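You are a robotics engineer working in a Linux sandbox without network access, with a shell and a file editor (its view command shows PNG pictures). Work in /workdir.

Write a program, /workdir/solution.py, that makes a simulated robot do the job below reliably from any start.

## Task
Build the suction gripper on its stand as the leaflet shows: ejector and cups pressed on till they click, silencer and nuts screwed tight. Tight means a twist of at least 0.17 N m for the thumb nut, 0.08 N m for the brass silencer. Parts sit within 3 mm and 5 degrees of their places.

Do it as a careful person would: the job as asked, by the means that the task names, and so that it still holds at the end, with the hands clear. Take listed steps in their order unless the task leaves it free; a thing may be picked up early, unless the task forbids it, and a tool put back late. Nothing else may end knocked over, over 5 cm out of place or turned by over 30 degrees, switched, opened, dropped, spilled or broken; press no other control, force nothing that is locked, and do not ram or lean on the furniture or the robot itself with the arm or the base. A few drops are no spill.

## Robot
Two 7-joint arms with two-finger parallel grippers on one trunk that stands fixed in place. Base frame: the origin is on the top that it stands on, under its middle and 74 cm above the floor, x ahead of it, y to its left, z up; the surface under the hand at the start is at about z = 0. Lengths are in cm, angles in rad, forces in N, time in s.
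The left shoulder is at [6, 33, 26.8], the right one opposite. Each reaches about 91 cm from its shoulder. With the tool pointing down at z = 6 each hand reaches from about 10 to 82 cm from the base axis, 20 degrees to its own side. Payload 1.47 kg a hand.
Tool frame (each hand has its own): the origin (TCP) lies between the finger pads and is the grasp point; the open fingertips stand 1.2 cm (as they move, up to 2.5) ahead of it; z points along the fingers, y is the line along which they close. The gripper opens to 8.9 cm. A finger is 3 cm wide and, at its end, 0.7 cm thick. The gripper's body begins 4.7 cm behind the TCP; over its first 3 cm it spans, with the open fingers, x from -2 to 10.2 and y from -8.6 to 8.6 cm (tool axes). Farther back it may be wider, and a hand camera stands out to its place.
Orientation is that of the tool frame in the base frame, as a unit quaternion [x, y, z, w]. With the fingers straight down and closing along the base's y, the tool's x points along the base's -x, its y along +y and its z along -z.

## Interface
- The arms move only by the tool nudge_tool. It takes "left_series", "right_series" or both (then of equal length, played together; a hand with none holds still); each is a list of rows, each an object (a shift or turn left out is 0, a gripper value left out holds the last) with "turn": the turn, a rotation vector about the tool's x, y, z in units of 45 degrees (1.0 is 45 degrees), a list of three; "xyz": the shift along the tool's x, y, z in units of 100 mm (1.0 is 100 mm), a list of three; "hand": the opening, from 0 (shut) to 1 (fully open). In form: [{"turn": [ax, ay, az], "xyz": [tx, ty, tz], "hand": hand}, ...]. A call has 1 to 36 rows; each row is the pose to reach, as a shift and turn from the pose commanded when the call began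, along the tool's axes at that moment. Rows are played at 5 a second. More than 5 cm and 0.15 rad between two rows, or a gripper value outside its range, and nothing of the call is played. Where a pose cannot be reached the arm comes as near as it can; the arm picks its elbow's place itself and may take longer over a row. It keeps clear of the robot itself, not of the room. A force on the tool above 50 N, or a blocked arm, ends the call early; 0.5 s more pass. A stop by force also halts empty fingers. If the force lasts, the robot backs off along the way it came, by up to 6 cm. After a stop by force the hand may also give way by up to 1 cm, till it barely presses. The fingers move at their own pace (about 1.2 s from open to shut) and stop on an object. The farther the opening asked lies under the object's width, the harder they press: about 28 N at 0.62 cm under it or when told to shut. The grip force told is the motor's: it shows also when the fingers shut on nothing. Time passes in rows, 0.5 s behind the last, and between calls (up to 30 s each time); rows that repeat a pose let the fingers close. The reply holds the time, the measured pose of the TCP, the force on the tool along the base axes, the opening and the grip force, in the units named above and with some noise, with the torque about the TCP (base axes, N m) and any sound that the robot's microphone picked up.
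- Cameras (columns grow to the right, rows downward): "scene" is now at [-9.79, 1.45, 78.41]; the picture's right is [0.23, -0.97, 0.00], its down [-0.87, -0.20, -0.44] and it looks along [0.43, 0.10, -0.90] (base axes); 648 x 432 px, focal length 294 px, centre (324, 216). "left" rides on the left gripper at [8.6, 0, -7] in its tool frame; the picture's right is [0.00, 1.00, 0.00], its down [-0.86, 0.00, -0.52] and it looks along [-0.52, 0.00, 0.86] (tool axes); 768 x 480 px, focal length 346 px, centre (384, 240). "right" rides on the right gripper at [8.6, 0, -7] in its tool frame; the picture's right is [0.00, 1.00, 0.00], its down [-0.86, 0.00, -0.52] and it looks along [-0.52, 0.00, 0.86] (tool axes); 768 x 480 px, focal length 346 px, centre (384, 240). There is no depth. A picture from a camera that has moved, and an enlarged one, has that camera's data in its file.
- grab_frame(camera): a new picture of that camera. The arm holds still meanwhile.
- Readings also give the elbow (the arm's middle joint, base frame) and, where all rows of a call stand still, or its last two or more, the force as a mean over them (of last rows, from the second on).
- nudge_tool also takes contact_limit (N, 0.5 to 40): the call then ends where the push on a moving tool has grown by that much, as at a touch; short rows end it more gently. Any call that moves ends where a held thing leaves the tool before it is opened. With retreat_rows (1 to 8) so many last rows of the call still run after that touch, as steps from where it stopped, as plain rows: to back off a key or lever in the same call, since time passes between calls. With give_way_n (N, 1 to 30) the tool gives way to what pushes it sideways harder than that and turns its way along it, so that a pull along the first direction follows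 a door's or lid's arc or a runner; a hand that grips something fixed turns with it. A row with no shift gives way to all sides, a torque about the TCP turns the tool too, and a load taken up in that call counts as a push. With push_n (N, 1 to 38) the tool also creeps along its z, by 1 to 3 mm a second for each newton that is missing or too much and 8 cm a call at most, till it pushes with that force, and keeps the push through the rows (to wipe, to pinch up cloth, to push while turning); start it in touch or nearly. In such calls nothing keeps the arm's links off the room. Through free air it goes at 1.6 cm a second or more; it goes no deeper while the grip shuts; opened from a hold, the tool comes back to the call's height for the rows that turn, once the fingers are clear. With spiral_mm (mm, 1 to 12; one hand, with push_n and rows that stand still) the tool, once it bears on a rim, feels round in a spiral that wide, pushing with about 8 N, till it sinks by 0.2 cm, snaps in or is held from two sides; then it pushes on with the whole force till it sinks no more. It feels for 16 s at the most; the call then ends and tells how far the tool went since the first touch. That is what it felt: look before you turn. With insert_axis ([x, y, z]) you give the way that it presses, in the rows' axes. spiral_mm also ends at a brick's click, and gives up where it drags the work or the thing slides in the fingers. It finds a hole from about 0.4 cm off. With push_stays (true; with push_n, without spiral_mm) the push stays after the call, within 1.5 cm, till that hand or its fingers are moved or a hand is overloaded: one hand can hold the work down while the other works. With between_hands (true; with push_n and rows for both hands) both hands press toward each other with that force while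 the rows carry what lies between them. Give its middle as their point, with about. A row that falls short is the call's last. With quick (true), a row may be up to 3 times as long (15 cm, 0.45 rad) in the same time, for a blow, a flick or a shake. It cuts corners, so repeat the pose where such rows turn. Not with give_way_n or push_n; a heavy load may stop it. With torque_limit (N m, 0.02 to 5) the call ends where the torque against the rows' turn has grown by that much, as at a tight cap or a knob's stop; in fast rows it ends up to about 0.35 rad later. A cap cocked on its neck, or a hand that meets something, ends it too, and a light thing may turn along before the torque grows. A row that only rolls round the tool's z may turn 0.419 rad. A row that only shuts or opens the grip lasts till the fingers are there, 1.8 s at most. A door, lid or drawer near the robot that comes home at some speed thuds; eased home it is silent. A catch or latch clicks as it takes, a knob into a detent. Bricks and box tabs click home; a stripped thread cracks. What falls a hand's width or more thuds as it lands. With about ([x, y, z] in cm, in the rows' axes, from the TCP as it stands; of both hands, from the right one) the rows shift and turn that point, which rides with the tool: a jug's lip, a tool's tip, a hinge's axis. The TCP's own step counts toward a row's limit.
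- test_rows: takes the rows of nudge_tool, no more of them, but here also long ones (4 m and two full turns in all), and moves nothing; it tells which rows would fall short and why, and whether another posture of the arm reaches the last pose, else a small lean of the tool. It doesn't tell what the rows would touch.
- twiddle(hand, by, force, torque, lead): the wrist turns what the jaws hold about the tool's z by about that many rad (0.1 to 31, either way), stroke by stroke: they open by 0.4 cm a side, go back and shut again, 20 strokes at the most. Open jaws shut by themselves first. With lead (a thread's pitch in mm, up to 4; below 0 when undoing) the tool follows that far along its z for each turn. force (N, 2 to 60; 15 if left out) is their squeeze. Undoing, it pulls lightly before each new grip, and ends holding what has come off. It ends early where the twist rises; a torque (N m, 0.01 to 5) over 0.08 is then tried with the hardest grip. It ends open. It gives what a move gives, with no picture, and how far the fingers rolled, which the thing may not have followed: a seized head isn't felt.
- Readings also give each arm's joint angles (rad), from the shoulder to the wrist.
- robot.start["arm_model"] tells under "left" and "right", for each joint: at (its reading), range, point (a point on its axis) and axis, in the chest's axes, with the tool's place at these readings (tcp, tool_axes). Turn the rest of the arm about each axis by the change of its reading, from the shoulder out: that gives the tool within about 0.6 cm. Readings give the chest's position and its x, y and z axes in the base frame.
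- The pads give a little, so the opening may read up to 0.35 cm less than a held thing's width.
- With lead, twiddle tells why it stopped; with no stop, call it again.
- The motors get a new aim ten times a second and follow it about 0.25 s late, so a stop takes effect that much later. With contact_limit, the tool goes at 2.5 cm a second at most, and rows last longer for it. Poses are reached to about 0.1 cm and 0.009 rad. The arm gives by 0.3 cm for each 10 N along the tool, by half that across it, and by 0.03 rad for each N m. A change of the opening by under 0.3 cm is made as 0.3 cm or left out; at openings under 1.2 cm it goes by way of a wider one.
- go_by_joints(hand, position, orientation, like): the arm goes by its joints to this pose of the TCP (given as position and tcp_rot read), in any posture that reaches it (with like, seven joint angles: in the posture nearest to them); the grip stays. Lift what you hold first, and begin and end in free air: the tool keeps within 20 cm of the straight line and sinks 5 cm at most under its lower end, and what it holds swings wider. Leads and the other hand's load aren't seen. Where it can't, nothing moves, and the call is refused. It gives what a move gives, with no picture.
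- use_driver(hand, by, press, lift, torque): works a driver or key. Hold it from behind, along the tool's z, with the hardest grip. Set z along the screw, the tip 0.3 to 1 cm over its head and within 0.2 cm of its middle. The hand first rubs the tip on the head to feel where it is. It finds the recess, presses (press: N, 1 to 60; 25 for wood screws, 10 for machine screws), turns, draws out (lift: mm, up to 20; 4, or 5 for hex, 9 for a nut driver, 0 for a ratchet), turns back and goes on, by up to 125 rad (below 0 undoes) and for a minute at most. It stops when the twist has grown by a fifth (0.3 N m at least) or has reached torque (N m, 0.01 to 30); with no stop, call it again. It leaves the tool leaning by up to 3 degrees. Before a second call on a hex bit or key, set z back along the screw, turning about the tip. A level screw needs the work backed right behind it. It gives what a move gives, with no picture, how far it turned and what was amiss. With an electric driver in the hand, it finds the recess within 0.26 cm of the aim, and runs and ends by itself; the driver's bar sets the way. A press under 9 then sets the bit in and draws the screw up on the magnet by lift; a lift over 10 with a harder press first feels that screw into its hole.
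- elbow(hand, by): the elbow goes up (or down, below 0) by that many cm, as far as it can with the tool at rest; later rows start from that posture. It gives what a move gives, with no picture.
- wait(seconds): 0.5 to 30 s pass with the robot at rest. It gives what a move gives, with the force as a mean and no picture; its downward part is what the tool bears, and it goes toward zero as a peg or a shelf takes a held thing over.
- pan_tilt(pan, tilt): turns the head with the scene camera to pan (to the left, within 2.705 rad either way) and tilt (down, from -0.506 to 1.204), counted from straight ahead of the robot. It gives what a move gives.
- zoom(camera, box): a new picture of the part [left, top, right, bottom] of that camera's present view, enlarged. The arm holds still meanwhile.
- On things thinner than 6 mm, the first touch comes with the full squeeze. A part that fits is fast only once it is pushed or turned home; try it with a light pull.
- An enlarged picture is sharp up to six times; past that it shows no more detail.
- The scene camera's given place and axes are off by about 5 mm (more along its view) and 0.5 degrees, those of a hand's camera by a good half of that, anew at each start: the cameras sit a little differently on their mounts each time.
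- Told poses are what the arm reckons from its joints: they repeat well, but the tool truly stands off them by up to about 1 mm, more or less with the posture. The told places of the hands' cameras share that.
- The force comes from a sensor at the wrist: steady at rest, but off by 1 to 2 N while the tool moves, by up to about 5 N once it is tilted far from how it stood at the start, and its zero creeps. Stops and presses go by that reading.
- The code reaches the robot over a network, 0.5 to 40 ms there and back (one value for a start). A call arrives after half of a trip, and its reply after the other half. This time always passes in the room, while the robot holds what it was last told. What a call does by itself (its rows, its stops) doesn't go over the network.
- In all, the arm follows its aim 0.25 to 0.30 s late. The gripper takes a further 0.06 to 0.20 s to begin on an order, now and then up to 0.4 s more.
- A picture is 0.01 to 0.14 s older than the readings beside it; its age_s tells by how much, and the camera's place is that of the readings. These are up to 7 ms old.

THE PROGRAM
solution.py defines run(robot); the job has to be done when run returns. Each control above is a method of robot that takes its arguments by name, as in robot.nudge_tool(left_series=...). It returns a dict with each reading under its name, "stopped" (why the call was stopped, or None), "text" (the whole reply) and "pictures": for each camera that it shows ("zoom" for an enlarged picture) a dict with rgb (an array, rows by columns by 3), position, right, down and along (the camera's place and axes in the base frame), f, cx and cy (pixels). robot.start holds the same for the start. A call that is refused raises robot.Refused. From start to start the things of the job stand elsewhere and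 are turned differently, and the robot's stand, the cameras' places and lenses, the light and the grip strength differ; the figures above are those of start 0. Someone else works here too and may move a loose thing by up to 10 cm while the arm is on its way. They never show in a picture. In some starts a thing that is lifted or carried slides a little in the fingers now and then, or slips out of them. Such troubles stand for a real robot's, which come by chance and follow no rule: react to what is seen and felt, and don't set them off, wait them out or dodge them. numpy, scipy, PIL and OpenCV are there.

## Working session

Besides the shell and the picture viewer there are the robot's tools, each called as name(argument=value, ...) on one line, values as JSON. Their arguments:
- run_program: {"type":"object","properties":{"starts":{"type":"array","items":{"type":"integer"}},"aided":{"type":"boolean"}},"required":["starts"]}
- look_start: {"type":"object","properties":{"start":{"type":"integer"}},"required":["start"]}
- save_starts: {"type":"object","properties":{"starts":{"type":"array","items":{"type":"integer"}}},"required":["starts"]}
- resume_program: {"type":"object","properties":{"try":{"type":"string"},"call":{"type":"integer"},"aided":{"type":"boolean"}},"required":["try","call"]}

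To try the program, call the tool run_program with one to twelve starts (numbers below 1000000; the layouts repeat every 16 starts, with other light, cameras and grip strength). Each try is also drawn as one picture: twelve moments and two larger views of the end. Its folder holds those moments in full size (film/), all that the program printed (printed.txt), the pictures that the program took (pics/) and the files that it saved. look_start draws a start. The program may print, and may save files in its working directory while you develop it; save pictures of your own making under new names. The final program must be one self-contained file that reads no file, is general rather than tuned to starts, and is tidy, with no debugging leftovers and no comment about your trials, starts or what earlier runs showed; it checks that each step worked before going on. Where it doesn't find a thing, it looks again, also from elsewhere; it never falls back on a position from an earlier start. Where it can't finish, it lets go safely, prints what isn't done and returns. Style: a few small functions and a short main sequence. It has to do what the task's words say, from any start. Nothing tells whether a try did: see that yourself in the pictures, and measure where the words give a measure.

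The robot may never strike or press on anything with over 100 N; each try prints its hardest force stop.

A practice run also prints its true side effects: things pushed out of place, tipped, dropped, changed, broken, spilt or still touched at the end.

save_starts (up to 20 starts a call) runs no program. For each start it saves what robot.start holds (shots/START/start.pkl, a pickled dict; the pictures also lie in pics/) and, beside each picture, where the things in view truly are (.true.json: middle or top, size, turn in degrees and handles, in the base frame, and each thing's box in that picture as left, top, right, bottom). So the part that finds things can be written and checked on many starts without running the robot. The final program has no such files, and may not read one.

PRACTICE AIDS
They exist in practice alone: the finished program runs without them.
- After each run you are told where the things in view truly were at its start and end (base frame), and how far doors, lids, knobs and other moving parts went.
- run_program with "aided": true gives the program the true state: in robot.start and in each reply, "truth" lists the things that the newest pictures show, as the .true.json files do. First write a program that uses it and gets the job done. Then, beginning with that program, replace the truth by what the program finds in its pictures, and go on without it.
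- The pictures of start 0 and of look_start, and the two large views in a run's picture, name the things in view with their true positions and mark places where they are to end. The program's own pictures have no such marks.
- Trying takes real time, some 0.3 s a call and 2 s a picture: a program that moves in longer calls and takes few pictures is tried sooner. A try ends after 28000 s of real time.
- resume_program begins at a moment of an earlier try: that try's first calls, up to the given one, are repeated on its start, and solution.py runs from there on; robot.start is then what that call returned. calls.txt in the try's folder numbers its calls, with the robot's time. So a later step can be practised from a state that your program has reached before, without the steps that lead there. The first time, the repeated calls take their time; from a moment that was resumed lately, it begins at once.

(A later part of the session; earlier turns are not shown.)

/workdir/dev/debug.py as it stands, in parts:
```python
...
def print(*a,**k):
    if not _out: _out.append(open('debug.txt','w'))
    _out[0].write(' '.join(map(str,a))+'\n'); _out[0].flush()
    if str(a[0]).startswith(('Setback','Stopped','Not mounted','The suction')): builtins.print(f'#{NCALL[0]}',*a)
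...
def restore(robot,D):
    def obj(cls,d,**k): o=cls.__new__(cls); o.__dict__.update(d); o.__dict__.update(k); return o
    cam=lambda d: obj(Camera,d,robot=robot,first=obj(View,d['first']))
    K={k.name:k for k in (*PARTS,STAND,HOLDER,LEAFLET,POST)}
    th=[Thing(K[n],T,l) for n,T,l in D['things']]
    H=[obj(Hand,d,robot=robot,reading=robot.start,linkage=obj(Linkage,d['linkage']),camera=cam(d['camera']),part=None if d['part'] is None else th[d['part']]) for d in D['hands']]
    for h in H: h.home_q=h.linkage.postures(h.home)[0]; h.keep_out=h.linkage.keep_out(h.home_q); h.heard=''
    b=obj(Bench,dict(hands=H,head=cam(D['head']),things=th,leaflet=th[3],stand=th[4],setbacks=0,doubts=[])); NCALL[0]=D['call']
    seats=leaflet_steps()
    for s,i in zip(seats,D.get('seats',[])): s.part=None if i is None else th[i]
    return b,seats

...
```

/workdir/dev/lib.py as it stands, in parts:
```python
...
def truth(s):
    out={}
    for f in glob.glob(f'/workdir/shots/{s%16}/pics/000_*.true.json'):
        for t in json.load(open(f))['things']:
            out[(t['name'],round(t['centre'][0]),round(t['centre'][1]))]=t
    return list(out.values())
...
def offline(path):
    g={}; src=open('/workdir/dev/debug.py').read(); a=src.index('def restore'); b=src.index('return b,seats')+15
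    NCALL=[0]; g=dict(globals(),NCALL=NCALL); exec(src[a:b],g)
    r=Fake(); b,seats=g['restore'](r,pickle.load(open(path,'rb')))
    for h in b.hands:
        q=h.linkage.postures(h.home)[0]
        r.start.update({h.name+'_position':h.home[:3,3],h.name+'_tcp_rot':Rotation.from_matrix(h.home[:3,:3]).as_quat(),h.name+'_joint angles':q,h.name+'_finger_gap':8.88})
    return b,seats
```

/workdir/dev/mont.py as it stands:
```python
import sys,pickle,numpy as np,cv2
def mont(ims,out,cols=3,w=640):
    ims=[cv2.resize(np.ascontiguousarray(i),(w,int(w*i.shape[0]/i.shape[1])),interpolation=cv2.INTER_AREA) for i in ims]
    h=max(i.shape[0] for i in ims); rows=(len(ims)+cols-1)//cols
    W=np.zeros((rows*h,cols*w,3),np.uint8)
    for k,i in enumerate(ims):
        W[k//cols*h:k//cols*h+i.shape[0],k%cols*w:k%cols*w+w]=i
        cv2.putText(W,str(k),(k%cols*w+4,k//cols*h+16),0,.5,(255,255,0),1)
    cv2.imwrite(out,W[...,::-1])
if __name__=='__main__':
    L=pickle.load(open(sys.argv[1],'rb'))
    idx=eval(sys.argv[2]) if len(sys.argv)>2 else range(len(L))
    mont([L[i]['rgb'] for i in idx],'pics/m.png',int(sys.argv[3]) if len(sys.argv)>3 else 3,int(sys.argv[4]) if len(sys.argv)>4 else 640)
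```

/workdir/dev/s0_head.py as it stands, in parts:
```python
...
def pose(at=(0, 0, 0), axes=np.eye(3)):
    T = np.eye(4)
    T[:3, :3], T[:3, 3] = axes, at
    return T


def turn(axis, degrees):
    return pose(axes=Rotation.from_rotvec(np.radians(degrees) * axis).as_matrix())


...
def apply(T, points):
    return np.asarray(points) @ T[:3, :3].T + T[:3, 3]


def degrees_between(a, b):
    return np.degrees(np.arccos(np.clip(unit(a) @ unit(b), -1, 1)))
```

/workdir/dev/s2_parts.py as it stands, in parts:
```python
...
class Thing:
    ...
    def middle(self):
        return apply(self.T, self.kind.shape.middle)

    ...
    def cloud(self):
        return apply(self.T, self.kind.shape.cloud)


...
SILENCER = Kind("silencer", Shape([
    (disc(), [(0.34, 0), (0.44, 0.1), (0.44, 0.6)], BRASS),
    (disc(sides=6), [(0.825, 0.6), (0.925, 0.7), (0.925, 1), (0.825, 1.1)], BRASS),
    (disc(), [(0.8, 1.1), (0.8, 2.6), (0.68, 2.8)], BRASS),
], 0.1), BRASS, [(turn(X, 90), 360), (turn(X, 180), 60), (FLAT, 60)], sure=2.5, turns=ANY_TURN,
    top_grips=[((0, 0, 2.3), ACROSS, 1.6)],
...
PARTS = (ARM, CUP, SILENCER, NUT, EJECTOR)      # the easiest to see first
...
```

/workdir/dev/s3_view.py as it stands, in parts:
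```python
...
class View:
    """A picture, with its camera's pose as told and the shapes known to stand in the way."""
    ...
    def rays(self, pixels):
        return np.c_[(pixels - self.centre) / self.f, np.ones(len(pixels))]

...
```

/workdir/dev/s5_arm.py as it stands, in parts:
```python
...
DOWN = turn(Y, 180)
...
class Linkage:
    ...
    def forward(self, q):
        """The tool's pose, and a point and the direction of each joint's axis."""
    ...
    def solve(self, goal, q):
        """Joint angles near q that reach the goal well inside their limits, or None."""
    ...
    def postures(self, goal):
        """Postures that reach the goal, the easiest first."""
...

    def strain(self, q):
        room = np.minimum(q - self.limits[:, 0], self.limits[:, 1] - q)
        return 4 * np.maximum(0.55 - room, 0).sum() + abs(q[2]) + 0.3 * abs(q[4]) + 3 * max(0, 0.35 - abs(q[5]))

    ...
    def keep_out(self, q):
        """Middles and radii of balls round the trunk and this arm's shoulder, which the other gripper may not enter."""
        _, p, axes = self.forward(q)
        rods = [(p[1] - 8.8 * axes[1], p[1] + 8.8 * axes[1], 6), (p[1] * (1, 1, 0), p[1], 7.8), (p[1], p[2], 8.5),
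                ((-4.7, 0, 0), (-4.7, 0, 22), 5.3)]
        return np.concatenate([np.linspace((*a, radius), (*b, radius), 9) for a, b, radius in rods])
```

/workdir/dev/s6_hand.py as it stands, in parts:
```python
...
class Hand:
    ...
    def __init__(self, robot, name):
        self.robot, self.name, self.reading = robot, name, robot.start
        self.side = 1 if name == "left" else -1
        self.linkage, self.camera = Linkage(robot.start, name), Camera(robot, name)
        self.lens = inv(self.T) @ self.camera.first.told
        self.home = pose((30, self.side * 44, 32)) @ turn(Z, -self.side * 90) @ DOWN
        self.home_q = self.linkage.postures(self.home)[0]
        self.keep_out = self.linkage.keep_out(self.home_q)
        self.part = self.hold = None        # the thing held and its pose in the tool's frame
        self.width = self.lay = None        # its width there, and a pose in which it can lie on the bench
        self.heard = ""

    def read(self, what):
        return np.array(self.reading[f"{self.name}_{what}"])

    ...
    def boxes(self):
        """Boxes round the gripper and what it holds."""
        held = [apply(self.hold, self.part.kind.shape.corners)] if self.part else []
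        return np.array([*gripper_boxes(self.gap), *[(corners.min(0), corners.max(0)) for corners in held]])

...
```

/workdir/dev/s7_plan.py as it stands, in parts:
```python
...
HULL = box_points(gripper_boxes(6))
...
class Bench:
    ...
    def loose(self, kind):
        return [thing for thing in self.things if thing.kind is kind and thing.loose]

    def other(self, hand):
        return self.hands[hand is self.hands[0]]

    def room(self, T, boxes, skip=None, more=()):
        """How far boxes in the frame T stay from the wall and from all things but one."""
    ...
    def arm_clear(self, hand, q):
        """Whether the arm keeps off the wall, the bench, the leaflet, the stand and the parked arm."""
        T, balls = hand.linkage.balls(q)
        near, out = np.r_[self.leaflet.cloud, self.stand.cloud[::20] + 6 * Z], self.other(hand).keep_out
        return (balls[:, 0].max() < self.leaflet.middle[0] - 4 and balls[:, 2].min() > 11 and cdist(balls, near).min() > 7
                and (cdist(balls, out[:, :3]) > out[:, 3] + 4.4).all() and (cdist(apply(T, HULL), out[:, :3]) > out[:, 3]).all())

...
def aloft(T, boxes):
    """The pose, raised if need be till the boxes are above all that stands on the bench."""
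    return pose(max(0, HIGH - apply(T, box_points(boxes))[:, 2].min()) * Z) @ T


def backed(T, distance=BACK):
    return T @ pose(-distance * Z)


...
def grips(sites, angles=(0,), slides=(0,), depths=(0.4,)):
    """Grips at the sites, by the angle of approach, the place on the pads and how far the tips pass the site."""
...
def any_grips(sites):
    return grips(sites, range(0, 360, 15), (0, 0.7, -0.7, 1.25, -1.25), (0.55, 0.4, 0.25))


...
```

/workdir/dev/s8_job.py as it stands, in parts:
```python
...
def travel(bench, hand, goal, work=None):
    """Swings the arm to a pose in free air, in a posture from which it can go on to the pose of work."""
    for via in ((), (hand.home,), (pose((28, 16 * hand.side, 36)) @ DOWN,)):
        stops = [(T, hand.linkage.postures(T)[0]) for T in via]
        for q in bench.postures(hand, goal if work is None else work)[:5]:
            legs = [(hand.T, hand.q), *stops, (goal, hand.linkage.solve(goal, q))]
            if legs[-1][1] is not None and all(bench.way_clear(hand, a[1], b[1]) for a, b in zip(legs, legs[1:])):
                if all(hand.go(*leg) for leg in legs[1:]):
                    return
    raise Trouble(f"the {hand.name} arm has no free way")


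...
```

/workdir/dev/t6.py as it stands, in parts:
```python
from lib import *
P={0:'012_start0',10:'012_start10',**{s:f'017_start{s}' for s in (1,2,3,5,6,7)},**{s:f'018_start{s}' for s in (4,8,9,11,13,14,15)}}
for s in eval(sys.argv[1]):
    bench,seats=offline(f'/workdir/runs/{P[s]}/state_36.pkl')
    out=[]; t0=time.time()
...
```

```bash
cd /workdir/dev; sleep 60; cat /tmp/a.txt | tail -2; cat > t7.py <<'E'
from lib import *
from collections import Counter
P={0:'012_start0',10:'012_start10',**{s:f'017_start{s}' for s in (1,2,3,5,6,7)},**{s:f'018_start{s}' for s in (4,8,9,11,13,14,15)}}
def why_arm(bench,hand,q):
    T, balls = hand.linkage.balls(q)
    near, out = np.r_[bench.leaflet.cloud, bench.stand.cloud[::20] + 6 * Z], bench.other(hand).keep_out
    r=[]
    if hand.linkage.strain(q)>=3: r.append('strain%.1f'%hand.linkage.strain(q))
    if balls[:, 0].max() >= bench.leaflet.middle[0] - 4: r.append('wall')
    if balls[:, 2].min() <= 11: r.append('low')
    if cdist(balls, near).min() <= 7: r.append('near')
    d=(cdist(balls, out[:, :3]) - out[:, 3] - 4.4)
    if d.min()<=0: r.append('armout%d/%.1f'%(d.min(0).argmin()//9,d.min()))
    d=cdist(apply(T, HULL), out[:, :3]) - out[:, 3]
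    if d.min()<=0: r.append('hullout%d/%.1f'%(d.min(0).argmin()//9,d.min()))
    return r
def why(bench,hand,T):
    qs=hand.linkage.postures(T)
    if not qs: return 'noIK'
    w=[why_arm(bench,hand,q) for q in qs]
    return 'ok' if any(not x for x in w) else ','.join(w[0])
for s,at in eval(sys.argv[1]):
    bench,seats=offline(f'/workdir/runs/{P[s]}/state_36.pkl')
    part=min((t for t in bench.things if t.kind in PARTS),key=lambda t:np.linalg.norm(t.middle[:2]-at))
    print('==',s,part.kind.name,part.middle,'yaw',np.degrees(np.arctan2(part.T[1,0],part.T[0,0])).round())
    G=list(grips(part.kind.top_grips[:3]))
    for grip in G[::1 if len(G)<8 else 3]:
        grip=replace(grip,spare=1.0); T=part.T@grip.tool; W=aloft(backed(T),grip.boxes())
        print('  x',T[:2,0],'room',[round(bench.room(U,grip.boxes(),part),1) for U in (T,backed(T),W)],*[f"{h.name[0]}:{why(bench,h,T)}|{why(bench,h,W)}" for h in bench.hands])
E
OMP_NUM_THREADS=1 timeout 550 python3 t7.py "[(13,(7,16)),(0,(10.5,15)),(2,(17,22)),(3,(14,22)),(8,(18,21)),(10,(25.5,-4)),(11,(23,-10)),(13,(12.5,-18.7))]"
```

```text
== 7 stand [35.04 -0.03] leaflet [65.79  8.68]
   tor:lP/2(2s) cer:NOPLAN at [39.4 -7.5  0.8] t90 move=None(85s) arm:l/1(0s) arm:l/1(0s) nut:l/0(0s) nut:l/0(0s) cup:r1.0/0(1s) cup:r/0(0s) cup:r/1(0s) cup:r/0(0s)
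== 13 cup arm [ 7.32 16.1   2.59] yaw 69.0
  x [-0.35 -0.94] room [np.float64(0.9), np.float64(0.9), np.float64(0.9)] l:noIK|ok r:armout0/-1.7|hullout0/-2.8
  x [0.35 0.94] room [np.float64(1.1), np.float64(1.1), np.float64(1.1)] l:noIK|ok r:armout0/-1.7,hullout1/-0.3|hullout0/-4.2
  x [-0.35 -0.94] room [np.float64(2.4), np.float64(2.4), np.float64(2.4)] l:noIK|ok r:armout0/-3.1|armout0/-0.2,hullout0/-4.2
  x [0.35 0.94] room [np.float64(0.5), np.float64(0.5), np.float64(0.5)] l:noIK|ok r:armout0/-3.1,hullout1/-1.2|armout0/-0.2,hullout0/-4.8
  x [-0.35 -0.94] room [np.float64(-0.6), np.float64(-0.6), np.float64(-0.6)] l:noIK|ok r:armout0/-0.2|hullout0/-1.4
  x [0.35 0.94] room [np.float64(2.3), np.float64(2.2), np.float64(2.2)] l:noIK|ok r:armout0/-0.1|hullout0/-5.0
== 0 suction cup [10.53 15.33  1.1 ] yaw -0.0
  x [-1.  0.] room [3, 3, 3] l:noIK|ok r:armout0/-0.8|hullout0/-4.0
  x [0.97 0.26] room [3, 3, 3] l:noIK|ok r:armout0/-0.8|hullout0/-4.1
  x [-0.71 -0.71] room [np.float64(1.6), np.float64(1.6), np.float64(1.6)] l:noIK|ok r:armout0/-0.8,hullout0/-0.1|hullout0/-2.8
  x [0.5  0.87] room [3, 3, 3] l:noIK|ok r:armout0/-0.7|hullout0/-2.2
  x [-0. -1.] room [3, 3, 3] l:noIK|ok r:noIK|noIK
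  x [-0.26  0.97] room [np.float64(1.5), np.float64(1.6), np.float64(1.6)] l:noIK|ok r:armout0/-0.7,hullout1/-0.0|hullout0/-4.6
  x [ 0.71 -0.71] room [3, 3, 3] l:noIK|ok r:armout0/-0.8|hullout0/-1.9
  x [-0.87  0.5 ] room [3, 3, 3] l:noIK|ok r:armout0/-0.8,hullout0/-0.1|hullout0/-2.7
== 2 thumb nut [17.24 22.32  0.75] yaw 0.0
  x [-1.   -0.01] room [3, 3, 3] l:noIK|ok r:armout0/-1.7|hullout0/-3.8
  x [0.96 0.27] room [3, 3, 3] l:noIK|ok r:armout0/-1.7|hullout0/-2.6
  x [-0.7  -0.71] room [np.float64(2.8), np.float64(2.9), np.float64(2.9)] l:noIK|ok r:armout0/-1.7|hullout0/-3.5
  x [0.49 0.87] room [np.float64(2.9), np.float64(2.9), np.float64(2.9)] l:noIK|ok r:armout0/-1.7|hullout0/-4.8
  x [ 0.01 -1.  ] room [3, 3, 3] l:noIK|ok r:armout0/-1.7|noIK
  x [-0.27  0.96] room [np.float64(1.0), np.float64(1.0), np.float64(0.9)] l:noIK|ok r:armout0/-1.7,hullout1/-0.7|hullout0/-3.7
  x [ 0.71 -0.7 ] room [3, 3, 3] l:noIK|ok r:armout0/-1.7|hullout0/-2.9
  x [-0.87  0.49] room [np.float64(-1.1), np.float64(-1.1), np.float64(-1.1)] l:noIK|ok r:armout0/-1.7,hullout1/-2.7|hullout0/-4.6
== 3 cup arm [14.05 21.85  2.57] yaw 32.0
  x [-0.85 -0.53] room [np.float64(1.3), np.float64(1.4), np.float64(1.4)] l:noIK|noIK r:armout0/-4.2,hullout1/-1.6|armout0/-1.0,hullout0/-5.3
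  x [0.85 0.53] room [np.float64(1.3), np.float64(1.4), np.float64(1.4)] l:noIK|noIK r:armout0/-4.2,hullout1/-1.6|armout0/-0.9,hullout0/-5.3
  x [-0.85 -0.53] room [np.float64(1.6), np.float64(1.7), np.float64(1.7)] l:noIK|noIK r:armout0/-3.4,hullout1/-1.4|armout0/-0.4,hullout0/-5.2
  x [0.85 0.53] room [np.float64(1.6), np.float64(1.7), np.float64(1.7)] l:noIK|noIK r:armout0/-3.4,hullout1/-1.4|armout0/-0.4,hullout0/-5.2
  x [-0.85 -0.53] room [np.float64(1.3), np.float64(1.4), np.float64(1.4)] l:noIK|noIK r:armout0/-4.6,hullout1/-1.6|armout0/-1.3,hullout0/-5.6
  x [0.85 0.53] room [np.float64(1.3), np.float64(1.4), np.float64(1.4)] l:noIK|noIK r:armout0/-4.6,hullout1/-1.6|armout0/-1.2,hullout0/-5.6
== 8 cup arm [18.   21.43  2.57] yaw 4.0
  x [-1.   -0.07] room [3, 3, 3] l:noIK|ok r:armout0/-0.8|hullout0/-2.7
  x [1.   0.07] room [3, 3, 3] l:noIK|ok r:armout0/-0.8|hullout0/-2.1
  x [-1.   -0.07] room [3, 3, 3] l:noIK|ok r:ok|hullout0/-3.3
  x [1.   0.07] room [3, 3, 3] l:noIK|ok r:ok|hullout0/-0.8
  x [-1.   -0.07] room [3, 3, 3] l:noIK|ok r:armout0/-2.1|hullout0/-3.2
  x [1.   0.07] room [3, 3, 3] l:noIK|ok r:armout0/-2.1|hullout0/-3.1
== 10 suction cup [25.51 -3.9   2.1 ] yaw -0.0
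  x [-1.    0.01] room [np.float64(-0.3), 3, 3] l:ok|ok r:ok|ok
  x [0.97 0.25] room [np.float64(-0.3), 3, 3] l:ok|ok r:ok|ok
  x [-0.71 -0.7 ] room [np.float64(-0.7), 3, 3] l:ok|ok r:noIK|ok
  x [0.51 0.86] room [np.float64(-0.6), 3, 3] l:ok|ok r:ok|ok
  x [-0.01 -1.  ] room [np.float64(-0.5), 3, 3] l:ok|ok r:ok|ok
  x [-0.25  0.97] room [np.float64(-0.7), 3, 3] l:noIK|ok r:ok|ok
  x [ 0.7  -0.71] room [np.float64(-0.7), 3, 3] l:ok|ok r:ok|ok
  x [-0.86  0.51] room [np.float64(-0.6), 3, 3] l:ok|ok r:ok|ok
== 11 cup arm [ 22.86 -10.3    2.6 ] yaw 103.0
  x [ 0.22 -0.98] room [np.float64(-0.5), 3, 3] l:ok|ok r:ok|ok
  x [-0.22  0.98] room [np.float64(-0.5), 3, 3] l:noIK|noIK r:ok|ok
  x [ 0.22 -0.98] room [np.float64(-0.3), 3, 3] l:ok|ok r:ok|ok
  x [-0.22  0.98] room [np.float64(-0.3), 3, 3] l:noIK|noIK r:ok|ok
  x [ 0.22 -0.98] room [np.float64(-0.5), 3, 3] l:ok|ok r:ok|ok
  x [-0.22  0.98] room [np.float64(-0.5), 3, 3] l:noIK|noIK r:ok|ok
== 13 suction cup [ 12.47 -18.68   1.1 ] yaw 0.0
  x [-1.   -0.01] room [3, 3, 3] l:armout0/-3.3,hullout0/-0.9|armout0/-0.3,hullout0/-4.8 r:noIK|ok
  x [0.96 0.27] room [3, 3, 3] l:armout0/-3.3,hullout0/-0.9|armout0/-0.3,hullout0/-4.5 r:noIK|ok
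  x [-0.7  -0.71] room [np.float64(-0.5), np.float64(-0.5), np.float64(-0.5)] l:armout0/-3.3,hullout1/-2.0|armout0/-0.3,hullout0/-4.7 r:noIK|ok
  x [0.49 0.87] room [3, 3, 3] l:armout0/-3.3|armout0/-0.3,hullout0/-3.6 r:noIK|ok
  x [ 0.01 -1.  ] room [np.float64(0.3), np.float64(0.3), np.float64(0.3)] l:armout0/-3.3,hullout1/-1.4|armout0/-0.3,hullout0/-3.4 r:noIK|ok
  x [-0.27  0.96] room [3, 3, 3] l:noIK|noIK r:noIK|ok
  x [ 0.71 -0.7 ] room [3, 3, 3] l:armout0/-3.3,hullout0/-0.4|armout0/-0.3,hullout0/-4.8 r:noIK|ok
  x [-0.87  0.49] room [3, 3, 3] l:armout0/-3.3|armout0/-0.3,hullout0/-4.9 r:noIK|ok
```

```bash
cd /workdir; python3 - <<'E'
import sys; sys.path.insert(0,'dev')
from mont import mont
import pickle
ims=[pickle.load(open(f'shots/{s}/start.pkl','rb'))['pictures']['scene']['rgb'] for s in (0,3,7,11,13,9)]
mont(ims,'pics/m.png',3,640)
S=pickle.load(open('shots/0/start.pkl','rb')); print(S['arm_model']['left']['range'])
E
```

```text
[[-3.05433, 3.05433], [-2.02458, 2.05949], [-3.05433, 3.05433], [-0.05236, 3.15905], [-3.05433, 3.05433], [-1.65806, 3.10669], [-3.05433, 3.05433]]
```

View /workdir/pics/m.png

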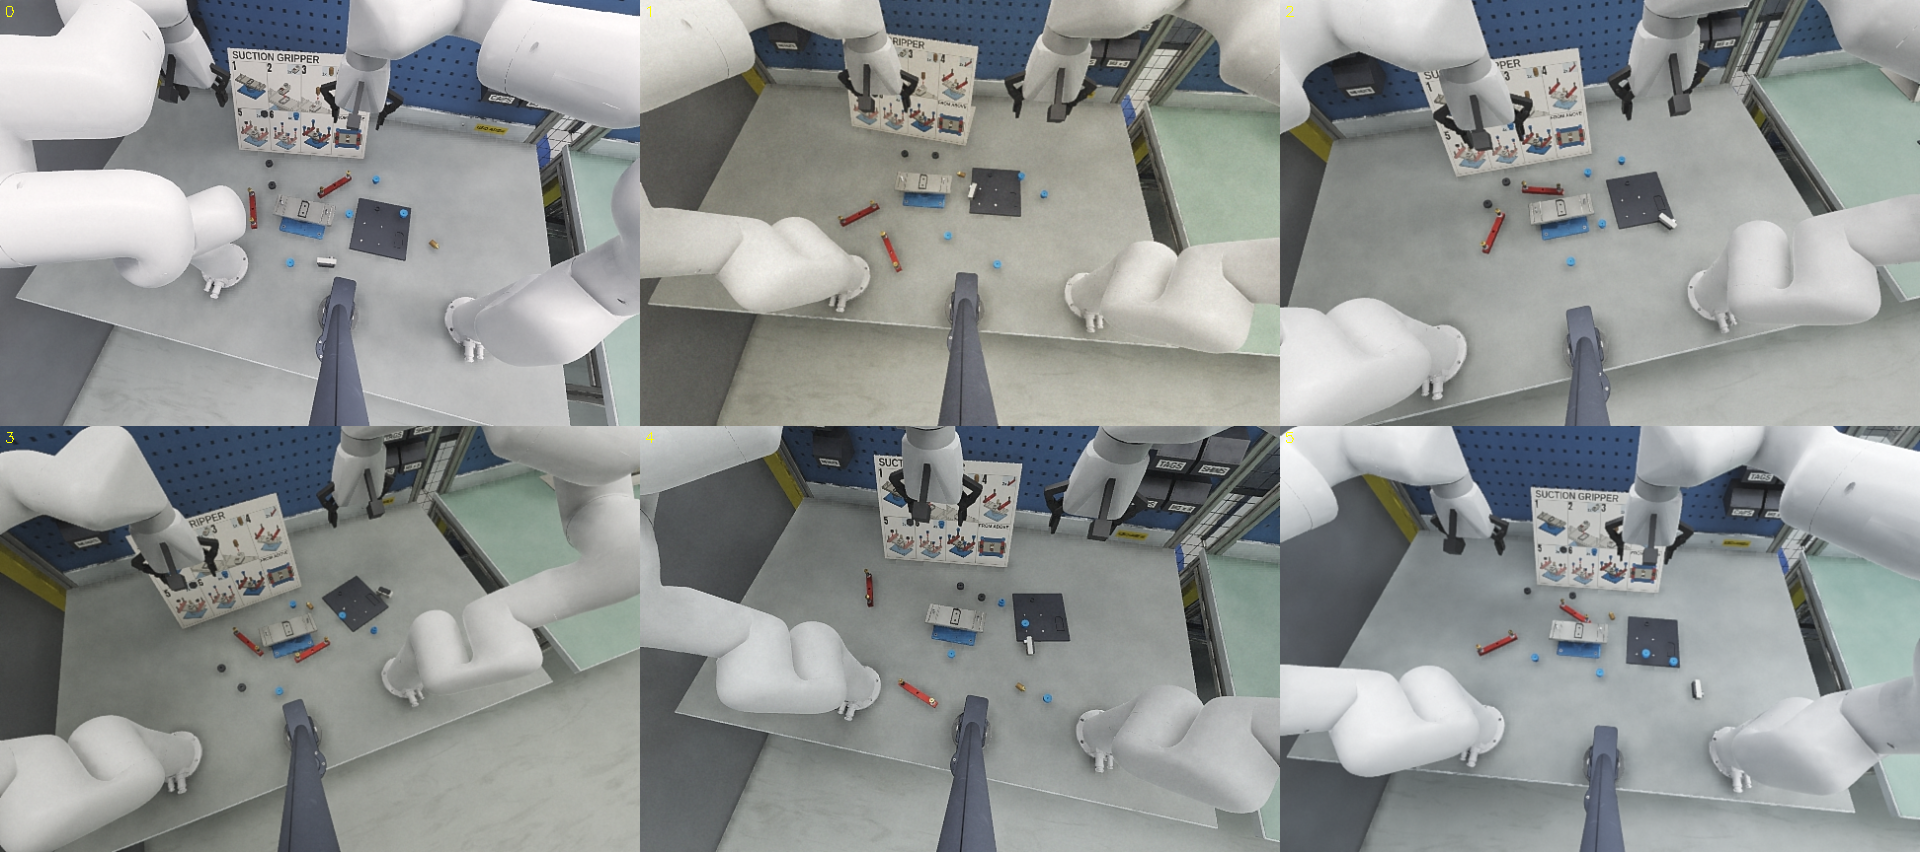

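```bash
cd /workdir/dev; python3 - <<'E'
def sub(f,a,b):
    s=open(f).read(); assert s.count(a)==1,(f,a,s.count(a)); open(f,'w').write(s.replace(a,b))
sub('s6_hand.py','''        self.home = pose((30, self.side * 44, 32)) @ turn(Z, -self.side * 90) @ DOWN
        self.home_q = self.linkage.postures(self.home)[0]
''','''        self.home = pose((30, self.side * 61, 30)) @ turn(Z, -self.side * 90) @ DOWN
        self.home_q = self.linkage.turned_out(self.home, self.side)
''')
sub('s5_arm.py','''    def strain(self, q):''','''    def turned_out(self, goal, side):
        """A posture for the goal with the shoulder turned so that it is least in the other arm's way."""
        return self.solve(goal, self.postures(goal)[0] + side * self.axes[0, 2] * np.array([1.2, 0, -1.2, 0, 0, 0, 0]))

    def strain(self, q):''')
sub('debug.py',"for h in H: h.home_q=h.linkage.postures(h.home)[0];","for h in H: h.home=pose((30, h.side * 61, 30)) @ turn(Z, -h.side * 90) @ DOWN; h.home_q=h.linkage.turned_out(h.home,h.side);")
sub('lib.py',"q=h.linkage.postures(h.home)[0]","q=h.home_q")
E
cat > t8.py <<'E'
from lib import *
bench,seats=offline('/workdir/runs/017_start7/state_36.pkl')
for h in bench.hands: print(h.linkage.axes[:3],h.linkage.postures(h.home)[0],h.home_q,h.linkage.forward(h.home_q)[1][:5],h.keep_out[[0,8]])
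p=bench.loose(SILENCER)[0]; print(p.T, bench.stand.T)
print([t for t in truth(7) if 'sil' in t['name']])
for t in bench.things: print(t.kind.name,t.middle)
E
OMP_NUM_THREADS=1 python3 t8.py; OMP_NUM_THREADS=1 timeout 550 python3 t7.py "[(13,(7,16)),(2,(17,22)),(3,(14,22)),(13,(12.5,-18.7))]" | sed 's/np.float64//g'
```

```text
[[ 0.    0.   -1.  ]
 [ 0.76  0.66  0.  ]
 [ 0.19 -0.22 -0.96]] [-0.89 -0.37  0.03  2.2   0.01  1.31  0.7 ] [-1.96 -0.63  0.84  2.18  0.46  1.43  0.28] [[ 5.98 33.01 26.8 ]
 [ 5.98 33.01 26.8 ]
 [12.56 16.96 50.41]
 [15.12 21.05 52.49]
 [27.95 53.66 54.68]] [[14.12 36.35 26.8   6.  ]
 [-2.16 29.67 26.8   6.  ]]
[[ 0.    0.    1.  ]
 [-0.9   0.44  0.  ]
 [-0.27 -0.54  0.79]] [-0.89 -0.37  0.03  2.2   0.01  1.31  0.7 ] [-1.96 -0.63  0.84  2.18  0.46  1.43  0.28] [[  5.98 -32.99  26.8 ]
 [  5.98 -32.99  26.8 ]
 [ 12.59 -16.96  50.42]
 [ 15.13 -21.06  52.49]
 [ 27.94 -53.69  54.68]] [[ -2.16 -29.64  26.8    6.  ]
 [ 14.12 -36.34  26.8    6.  ]]
[[-0.09  0.    1.   37.96]
 [ 1.   -0.    0.09 -7.62]
 [ 0.    1.   -0.    0.8 ]
 [ 0.    0.    0.    1.  ]] [[ 1.    0.   -0.   35.04]
 [-0.    1.   -0.   -0.02]
 [ 0.    0.    1.    0.  ]
 [ 0.    0.    0.    1.  ]]
[{'name': 'brass silencer', 'centre': [39.3, -7.4, 0.8], 'size': [1.8, 1.6, 2.8], 'yaw': 96.0, 'tilt': 90, 'foot_top_z': [-0.4, 2.0], 'box': [224, 141, 242, 152]}]
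post [ 0.   0.  16.5]
post [ 6.  33.  16.5]
post [  6.  -33.   16.5]
leaflet [65.79  8.68 13.25]
stand [35.04 -0.03  4.35]
holder [ 37.09 -22.56   0.7 ]
cup arm [45.34  4.47  2.57]
cup arm [34.24 19.34  2.62]
suction cup [48.67 -9.65  1.1 ]
suction cup [ 30.55 -10.29   1.1 ]
suction cup [21.41 -0.11  1.1 ]
suction cup [ 51.24 -20.84   1.1 ]
silencer [39.36 -7.49  0.8 ]
thumb nut [43.9  20.51  0.75]
thumb nut [50.66 14.84  0.75]
ejector [ 27.42 -27.86   1.9 ]
== 13 cup arm [ 7.32 16.1   2.59] yaw 69.0
  x [-0.35 -0.94] room [(0.9), (0.9), (0.9)] l:noIK|ok r:ok|armout2/-6.9,hullout2/-1.7
  x [0.35 0.94] room [(1.1), (1.1), (1.1)] l:noIK|ok r:hullout1/-0.3|armout2/-6.9,hullout2/-4.8
  x [-0.35 -0.94] room [(2.4), (2.4), (2.4)] l:noIK|ok r:armout2/-0.9|armout2/-8.3,hullout2/-2.9
  x [0.35 0.94] room [(0.5), (0.5), (0.5)] l:noIK|ok r:armout2/-0.9,hullout1/-1.2|armout2/-8.3,hullout2/-5.1
  x [-0.35 -0.94] room [(-0.6), (-0.6), (-0.6)] l:noIK|ok r:ok|armout2/-5.5,hullout2/-0.5
  x [0.35 0.94] room [(2.3), (2.2), (2.2)] l:noIK|ok r:ok|armout2/-5.5,hullout2/-4.0
== 2 thumb nut [17.24 22.32  0.75] yaw 0.0
  x [-1.   -0.01] room [3, 3, 3] l:noIK|ok r:armout2/-0.5|armout2/-6.8,hullout2/-3.6
  x [0.96 0.27] room [3, 3, 3] l:noIK|ok r:armout2/-0.5|armout2/-6.8,hullout2/-4.7
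  x [-0.7  -0.71] room [(2.8), (2.9), (2.9)] l:noIK|ok r:armout2/-0.5|armout2/-6.8,hullout2/-5.0
  x [0.49 0.87] room [(2.9), (2.9), (2.9)] l:noIK|ok r:armout2/-0.5|armout2/-6.8,hullout2/-3.9
  x [ 0.01 -1.  ] room [3, 3, 3] l:noIK|ok r:armout2/-0.5|noIK
  x [-0.27  0.96] room [(1.0), (1.0), (0.9)] l:noIK|ok r:armout2/-0.5,hullout1/-0.7|armout2/-6.8,hullout2/-5.3
  x [ 0.71 -0.7 ] room [3, 3, 3] l:noIK|ok r:armout2/-0.5|armout2/-6.8,hullout2/-3.6
  x [-0.87  0.49] room [(-1.1), (-1.1), (-1.1)] l:noIK|ok r:armout2/-0.5,hullout1/-2.7|armout2/-6.8,hullout2/-6.5
== 3 cup arm [14.05 21.85  2.57] yaw 32.0
  x [-0.85 -0.53] room [(1.3), (1.4), (1.4)] l:noIK|noIK r:armout2/-1.9,hullout1/-1.6|armout2/-9.3,hullout2/-5.5
  x [0.85 0.53] room [(1.3), (1.4), (1.4)] l:noIK|noIK r:armout2/-1.9,hullout1/-1.6|armout2/-9.3,hullout2/-5.5
  x [-0.85 -0.53] room [(1.6), (1.7), (1.7)] l:noIK|noIK r:armout2/-1.6,hullout1/-1.4|armout2/-8.3,hullout2/-6.0
  x [0.85 0.53] room [(1.6), (1.7), (1.7)] l:noIK|noIK r:armout2/-1.6,hullout1/-1.4|armout2/-8.3,hullout2/-6.0
  x [-0.85 -0.53] room [(1.3), (1.4), (1.4)] l:noIK|noIK r:armout2/-2.1,hullout1/-1.6|armout2/-10.3,hullout2/-4.5
  x [0.85 0.53] room [(1.3), (1.4), (1.4)] l:noIK|noIK r:armout2/-2.1,hullout1/-1.6|armout2/-10.4,hullout2/-4.6
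== 13 suction cup [ 12.47 -18.68   1.1 ] yaw 0.0
  x [-1.   -0.01] room [3, 3, 3] l:armout2/-1.3|armout2/-9.6,hullout2/-5.6 r:noIK|ok
  x [0.96 0.27] room [3, 3, 3] l:armout2/-1.3|armout2/-9.6,hullout2/-5.7 r:noIK|ok
  x [-0.7  -0.71] room [(-0.5), (-0.5), (-0.5)] l:armout2/-1.3,hullout1/-2.0|armout2/-9.6,hullout2/-5.6 r:noIK|ok
  x [0.49 0.87] room [3, 3, 3] l:armout2/-1.3|armout2/-9.7,hullout2/-2.2 r:noIK|ok
  x [ 0.01 -1.  ] room [(0.3), (0.3), (0.3)] l:armout2/-1.3,hullout1/-1.4|armout2/-9.7,hullout2/-4.5 r:noIK|ok
  x [-0.27  0.96] room [3, 3, 3] l:noIK|noIK r:noIK|ok
  x [ 0.71 -0.7 ] room [3, 3, 3] l:armout2/-1.3|armout2/-9.7,hullout2/-5.0 r:noIK|ok
  x [-0.87  0.49] room [3, 3, 3] l:armout2/-1.3|armout2/-9.6,hullout2/-3.7 r:noIK|ok
```

```bash
cd /workdir/dev; cat > ../solution.py <<'E'
import cv2, numpy as np
def run(robot):
    ims=[]
    for name,side in (("left",1),("right",-1)):
        robot.go_by_joints(hand=name,position=[30,44*side,32],orientation=[0,1,0,0])
    for pan,tilt in ((1.3,0.45),(0,0.1),(-1.3,0.45)):
        robot.pan_tilt(pan=pan,tilt=tilt)
        ims.append(robot.grab_frame(camera="scene")["pictures"]["scene"]["rgb"])
    cv2.imwrite("around.png",np.hstack(ims)[...,::-1])
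E
```

```text
(no output)
```

run_program(starts=[11,0])

```text
start 11: the program ran to its end; ended at 10 s after 8 calls; force stops 0; side effects: none; picture: runs/019_start11/film.png
truly, at the start (base frame, cm): cup arm middle [32.3, 8.0, 2.6], turned 121.0 degrees; cup arm middle [22.9, -10.3, 2.6], turned -167.0 degrees; thumb nut middle [26.6, 17.5, 0.8], turned -158.0 degrees; suction cup middle [23.2, -31.4, 1.1], turned 116.0 degrees; suction cup middle [41.0, -9.5, 1.1], turned -49.0 degrees; thumb nut middle [18.6, 12.9, 0.8], turned -150.0 degrees; suction cup middle [13.7, 2.8, 1.1], turned -32.0 degrees; suction cup middle [30.8, -23.2, 1.9], turned 7.0 degrees; vacuum ejector middle [35.3, -40.8, 1.2], turned -56.0 degrees; brass silencer middle [39.1, -14.7, 0.8], turned -71.0 degrees; leaflet middle [55.8, 7.1, 13.3], turned -85.0 degrees; cup holder middle [35.4, -29.8, 0.7], turned -72.0 degrees
truly, at the end (base frame, cm): cup arm middle [32.3, 8.0, 2.6], turned 121.0 degrees; cup arm middle [22.9, -10.3, 2.6], turned -167.0 degrees; thumb nut middle [26.6, 17.5, 0.8], turned -158.0 degrees; suction cup middle [23.2, -31.4, 1.1], turned 116.0 degrees; suction cup middle [41.0, -9.5, 1.1], turned -49.0 degrees; suction cup middle [30.8, -23.2, 1.9], turned 7.0 degrees; vacuum ejector middle [35.3, -40.8, 1.2], turned -56.0 degrees; brass silencer middle [39.1, -14.7, 0.8], turned -71.0 degrees; cup holder middle [35.4, -29.8, 0.7], turned -72.0 degrees

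start 0: the program ran to its end; ended at 9 s after 8 calls; force stops 0; side effects: none; picture: runs/019_start0/film.png
truly, at the start (base frame, cm): cup arm middle [37.7, 8.7, 2.6], turned -132.0 degrees; cup arm middle [24.1, 31.0, 2.6], turned -68.0 degrees; thumb nut middle [33.5, 27.9, 0.8], turned -10.0 degrees; suction cup middle [32.0, -13.0, 1.9], turned -66.0 degrees; suction cup middle [10.5, 15.3, 1.1], turned 26.0 degrees; thumb nut middle [41.3, 31.3, 0.8], turned -90.0 degrees; suction cup middle [28.8, 2.4, 1.1], turned 91.0 degrees; suction cup middle [42.5, -3.6, 1.1], turned -107.0 degrees; vacuum ejector middle [13.1, 5.8, 1.1], turned -116.0 degrees; brass silencer middle [25.0, -22.9, 0.8], turned 144.0 degrees; leaflet middle [57.2, 23.6, 13.3], turned -82.0 degrees; cup holder middle [27.0, -7.5, 0.7], turned -90.0 degrees
truly, at the end (base frame, cm): cup arm middle [37.7, 8.7, 2.6], turned -132.0 degrees; cup arm middle [24.1, 31.0, 2.6], turned -68.0 degrees; thumb nut middle [33.5, 27.9, 0.8], turned -10.0 degrees; suction cup middle [32.0, -13.0, 1.9], turned -66.0 degrees; thumb nut middle [41.3, 31.3, 0.8], turned -90.0 degrees; suction cup middle [42.5, -3.6, 1.1], turned -107.0 degrees; brass silencer middle [25.0, -22.9, 0.8], turned 144.0 degrees; leaflet middle [57.2, 23.6, 13.3], turned -82.0 degrees
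```

```bash
cd /workdir; python3 -c "
import cv2,numpy as np
cv2.imwrite('pics/m.png',np.vstack([cv2.imread(f'runs/019_start{s}/around.png') for s in (11,0)]))"
```

```text
(no output)
```

View /workdir/pics/m.png

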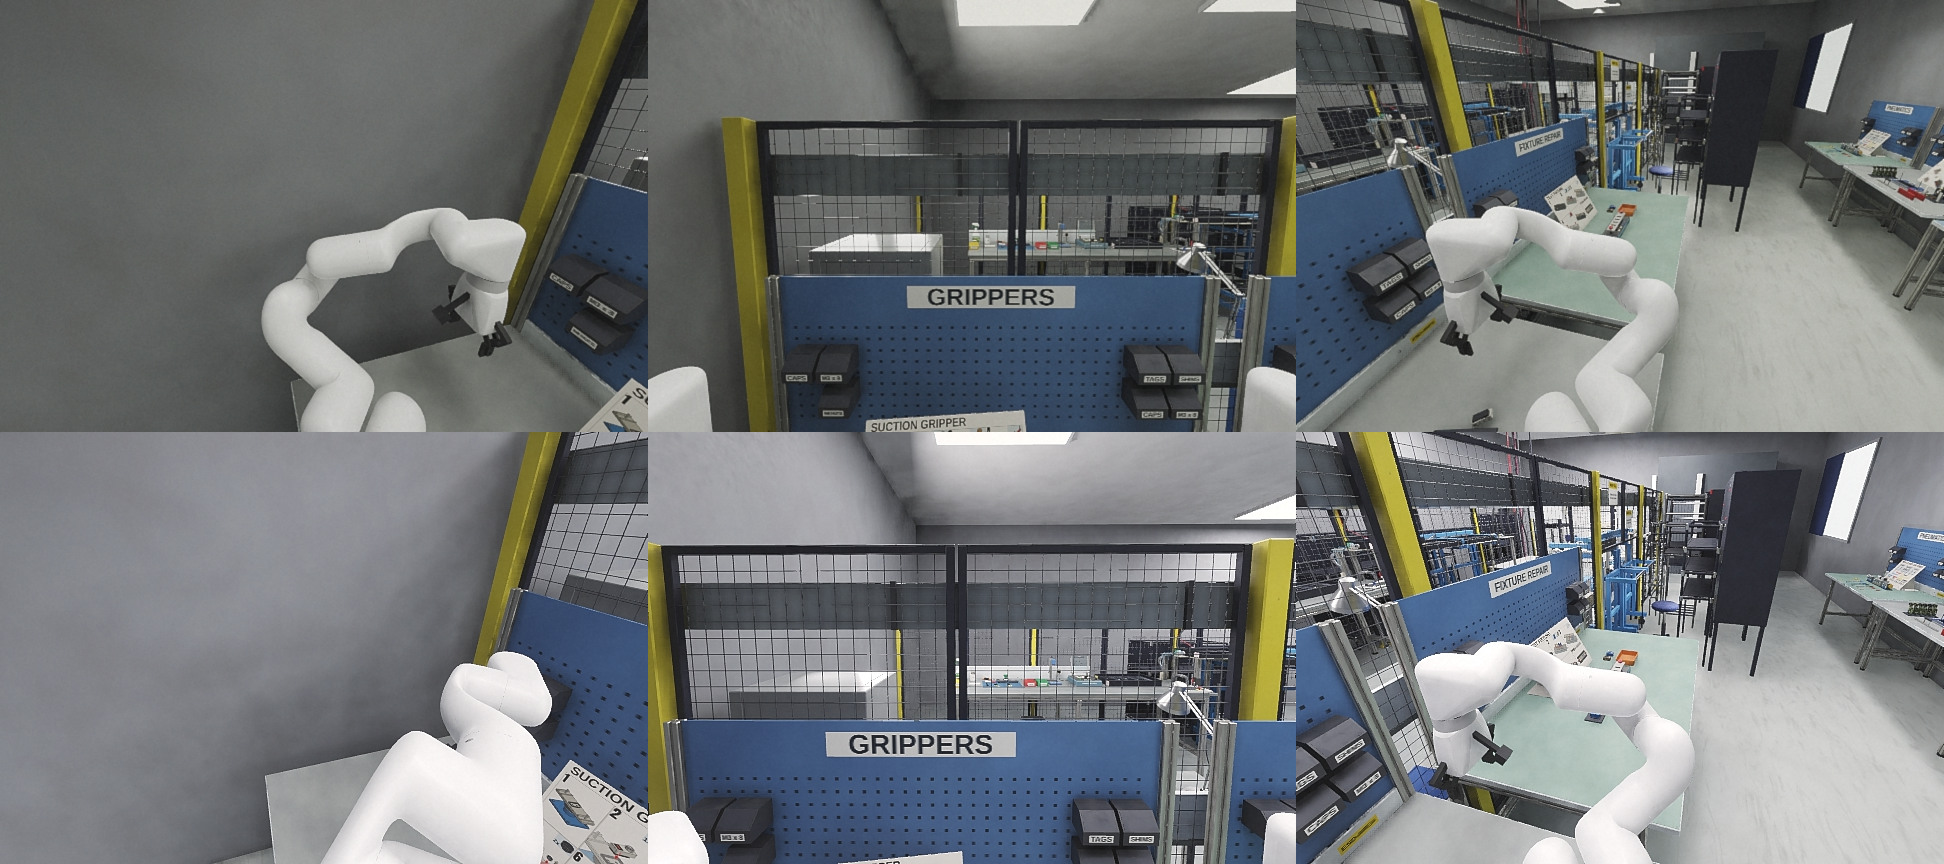

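```bash
cd /workdir/dev; cat > t8.py <<'E'
from lib import *
def hit(p,uv,z=0):
    v=View(p,[1,1,1]); r=v.told[:3,:3]@v.rays(np.array([uv],float))[0]; e=v.told[:3,3]; return e+r*(z-e[2])/r[2]
k=648/640
for s,pts in ((11,[(72,160),(58,330),(436,75),(552,255)]),(0,[(18,297),(130,110)]),(7,[(55,140)])):
    p=pickle.load(open(f'/workdir/shots/{s}/start.pkl','rb'))['pictures']['scene']
    print(s,[hit(p,(u*k,v*k)) for u,v in pts])
bench,seats=offline('/workdir/runs/017_start7/state_36.pkl')
L=bench.hands[0].linkage
for at in ((34,50,50),(34,50,58),(32,48,62),(36,48,55),(36,46,60)):
    T=pose(at)@turn(Z,-90)@DOWN
    q=L.turned_out(T,1); print(at,L.postures(T)[0],q,L.forward(q)[1][2:5].round().tolist())
E
OMP_NUM_THREADS=1 python3 t8.py; ls ../runs/019_start11/pics
```

```text
11 [array([75.43, 61.37,  0.  ]), array([16.7 , 62.18,  0.  ]), array([ 72.05, -83.97,   0.  ]), array([ -9.94, -75.87,   0.  ])]
0 [array([-14.13,  81.9 ,   0.  ]), array([52.94, 86.84,  0.  ])]
7 [array([79.83, 69.02,  0.  ])]
(34, 50, 50) [-0.61 -0.34  0.05  1.58  0.01  1.9   1.01] [-1.62 -0.49  0.65  1.56  0.31  1.97  0.67] [[7.0, 19.0, 53.0], [10.0, 23.0, 55.0], [29.0, 44.0, 75.0]]
(34, 50, 58) [-0.61 -0.12  0.05  1.07  0.01  2.19  1.02] [-2.06 -0.34  0.97  1.05  0.36  2.26  0.69] [[11.0, 24.0, 54.0], [13.0, 29.0, 55.0], [29.0, 44.0, 83.0]]
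(32, 48, 62) [-0.58 -0.01  0.06  0.74 -0.    2.4   1.05] [-1.79 -0.01  1.26  0.74  0.01  2.41  1.04] [[6.0, 33.0, 56.0], [11.0, 35.0, 56.0], [25.0, 44.0, 87.0]]
(36, 48, 55) [-0.53 -0.19  0.05  1.27  0.01  2.07  1.1 ] [-1.77 -0.38  0.83  1.25  0.33  2.13  0.77] [[8.0, 22.0, 54.0], [11.0, 26.0, 55.0], [31.0, 43.0, 80.0]]
(36, 46, 60) [-0.47 -0.02  0.06  0.87  0.    2.29  1.16] [-1.76 -0.07  1.22  0.87  0.09  2.3   1.09] [[6.0, 31.0, 56.0], [11.0, 34.0, 56.0], [29.0, 42.0, 85.0]]
000_left.json
000_left.png
000_right.json
000_right.png
000_scene.json
000_scene.png
005_scene.json
005_scene.png
007_scene.json
007_scene.png
009_scene.json
009_scene.png
```

```bash
cd /workdir/dev; python3 - <<'E'
def sub(f,a,b):
    s=open(f).read(); assert s.count(a)==1,(f,a,s.count(a)); open(f,'w').write(s.replace(a,b))
sub('s6_hand.py','pose((30, self.side * 61, 30))','pose((36, self.side * 46, 60))')
sub('debug.py','pose((30, h.side * 61, 30))','pose((36, h.side * 46, 60))')
sub('s8_job.py','''    for via in ((), (hand.home,), (pose((28, 16 * hand.side, 36)) @ DOWN,)):
        stops = [(T, hand.linkage.postures(T)[0]) for T in via]
        for q in bench.postures(hand, goal if work is None else work)[:5]:
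''','''    postures = [hand.home_q] if goal is hand.home else bench.postures(hand, goal if work is None else work)
    for via in ((), (pose((36, 30 * hand.side, 42)) @ DOWN,), (pose((30, 10 * hand.side, 36)) @ DOWN,)):
        stops = [(T, hand.linkage.postures(T)[0]) for T in via]
        for q in postures[:5]:
''')
sub('s7_plan.py','''        return (balls[:, 0].max() < self.leaflet.middle[0] - 4 and balls[:, 2].min() > 11 and cdist(balls, near).min() > 7
''','''        return ((np.abs(balls[:, :2]) < (self.leaflet.middle[0] - 4, 58)).all() and balls[:, 2].min() > 11 and cdist(balls, near).min() > 7
''')
E
sed -n '1,/^def why(/p' t7.py | head -n -1 > why.py; cat >> why.py <<'E'
def why(bench,hand,T):
    qs=hand.linkage.postures(T)
    if not qs: return 'noIK'
    w=[why_arm(bench,hand,q) for q in qs]
    return 'ok' if any(not x for x in w) else ','.join(w[0])
E
cat > t8.py <<'E'
from why import *
bench,seats=offline('/workdir/runs/017_start7/state_36.pkl')
part=bench.loose(SILENCER)[0]; k=part.kind
for grip in any_grips([*k.top_grips[:0],*k.odd_grips]):
    grip=replace(grip,spare=.8); T=part.T@grip.tool; lean=degrees_between(T[:3,2],-Z)
    if lean<80:
        r=bench.room(T,grip.boxes(),part)
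        if r>-.1:
            W=aloft(backed(T),grip.boxes())
            print('%.0f'%lean,T[:3,3],T[:3,0],[round(float(bench.room(U,grip.boxes(),part)),2) for U in (T,backed(T,3.5),backed(T),W)],*[f"{h.name[0]}:{why(bench,h,T)}|{why(bench,h,W)}" for h in bench.hands])
E
OMP_NUM_THREADS=1 python3 t8.py;  OMP_NUM_THREADS=1 timeout 550 python3 t7.py "[(13,(7,16)),(2,(17,22)),(3,(14,22)),(13,(12.5,-18.7))]" | sed 's/np.float64//g'
```

```text
60 [39.46 -8.53  2.85] [-0.05  0.5   0.87] [0.27, 0.49, 3.0, 3.0] l:noIK|noIK r:low|ok
60 [39.47 -8.66  2.92] [-0.05  0.5   0.87] [0.41, 0.54, 3.0, 3.0] l:noIK|noIK r:low|ok
60 [39.48 -8.79  3.  ] [-0.05  0.5   0.87] [0.43, 0.59, 3.0, 3.0] l:noIK|noIK r:low|ok
== 13 cup arm [ 7.32 16.1   2.59] yaw 69.0
  x [-0.35 -0.94] room [(0.9), (0.9), (0.9)] l:noIK|ok r:ok|ok
  x [0.35 0.94] room [(1.1), (1.1), (1.1)] l:noIK|ok r:hullout1/-0.3|hullout2/-1.3
  x [-0.35 -0.94] room [(2.4), (2.4), (2.4)] l:noIK|ok r:ok|ok
  x [0.35 0.94] room [(0.5), (0.5), (0.5)] l:noIK|ok r:hullout1/-1.2|hullout2/-2.1
  x [-0.35 -0.94] room [(-0.6), (-0.6), (-0.6)] l:noIK|ok r:ok|ok
  x [0.35 0.94] room [(2.3), (2.2), (2.2)] l:noIK|ok r:ok|hullout2/-0.3
== 2 thumb nut [17.24 22.32  0.75] yaw 0.0
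  x [-1.   -0.01] room [3, 3, 3] l:noIK|ok r:ok|hullout0/-0.8
  x [0.96 0.27] room [3, 3, 3] l:noIK|ok r:ok|hullout0/-0.8
  x [-0.7  -0.71] room [(2.8), (2.9), (2.9)] l:noIK|ok r:ok|hullout2/-0.5
  x [0.49 0.87] room [(2.9), (2.9), (2.9)] l:noIK|ok r:ok|hullout2/-0.5
  x [ 0.01 -1.  ] room [3, 3, 3] l:noIK|ok r:ok|noIK
  x [-0.27  0.96] room [(1.0), (1.0), (0.9)] l:noIK|ok r:hullout1/-0.7|hullout0/-3.7
  x [ 0.71 -0.7 ] room [3, 3, 3] l:noIK|ok r:ok|ok
  x [-0.87  0.49] room [(-1.1), (-1.1), (-1.1)] l:noIK|ok r:hullout1/-2.7|hullout2/-3.6
== 3 cup arm [14.05 21.85  2.57] yaw 32.0
  x [-0.85 -0.53] room [(1.3), (1.4), (1.4)] l:noIK|noIK r:hullout1/-1.6|hullout2/-2.1
  x [0.85 0.53] room [(1.3), (1.4), (1.4)] l:noIK|noIK r:hullout1/-1.6|hullout2/-2.1
  x [-0.85 -0.53] room [(1.6), (1.7), (1.7)] l:noIK|noIK r:hullout1/-1.4|hullout2/-1.9
  x [0.85 0.53] room [(1.6), (1.7), (1.7)] l:noIK|noIK r:hullout1/-1.4|hullout2/-1.9
  x [-0.85 -0.53] room [(1.3), (1.4), (1.4)] l:noIK|noIK r:hullout1/-1.6|hullout2/-2.1
  x [0.85 0.53] room [(1.3), (1.4), (1.4)] l:noIK|noIK r:hullout1/-1.6|hullout2/-2.1
== 13 suction cup [ 12.47 -18.68   1.1 ] yaw 0.0
  x [-1.   -0.01] room [3, 3, 3] l:ok|ok r:noIK|ok
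  x [0.96 0.27] room [3, 3, 3] l:ok|ok r:noIK|ok
  x [-0.7  -0.71] room [(-0.5), (-0.5), (-0.5)] l:hullout1/-2.0|hullout2/-2.9 r:noIK|ok
  x [0.49 0.87] room [3, 3, 3] l:ok|ok r:noIK|ok
  x [ 0.01 -1.  ] room [(0.3), (0.3), (0.3)] l:hullout1/-1.4|hullout2/-2.2 r:noIK|ok
  x [-0.27  0.96] room [3, 3, 3] l:noIK|noIK r:noIK|ok
  x [ 0.71 -0.7 ] room [3, 3, 3] l:ok|ok r:noIK|ok
  x [-0.87  0.49] room [3, 3, 3] l:ok|hullout2/-0.4 r:noIK|ok
```

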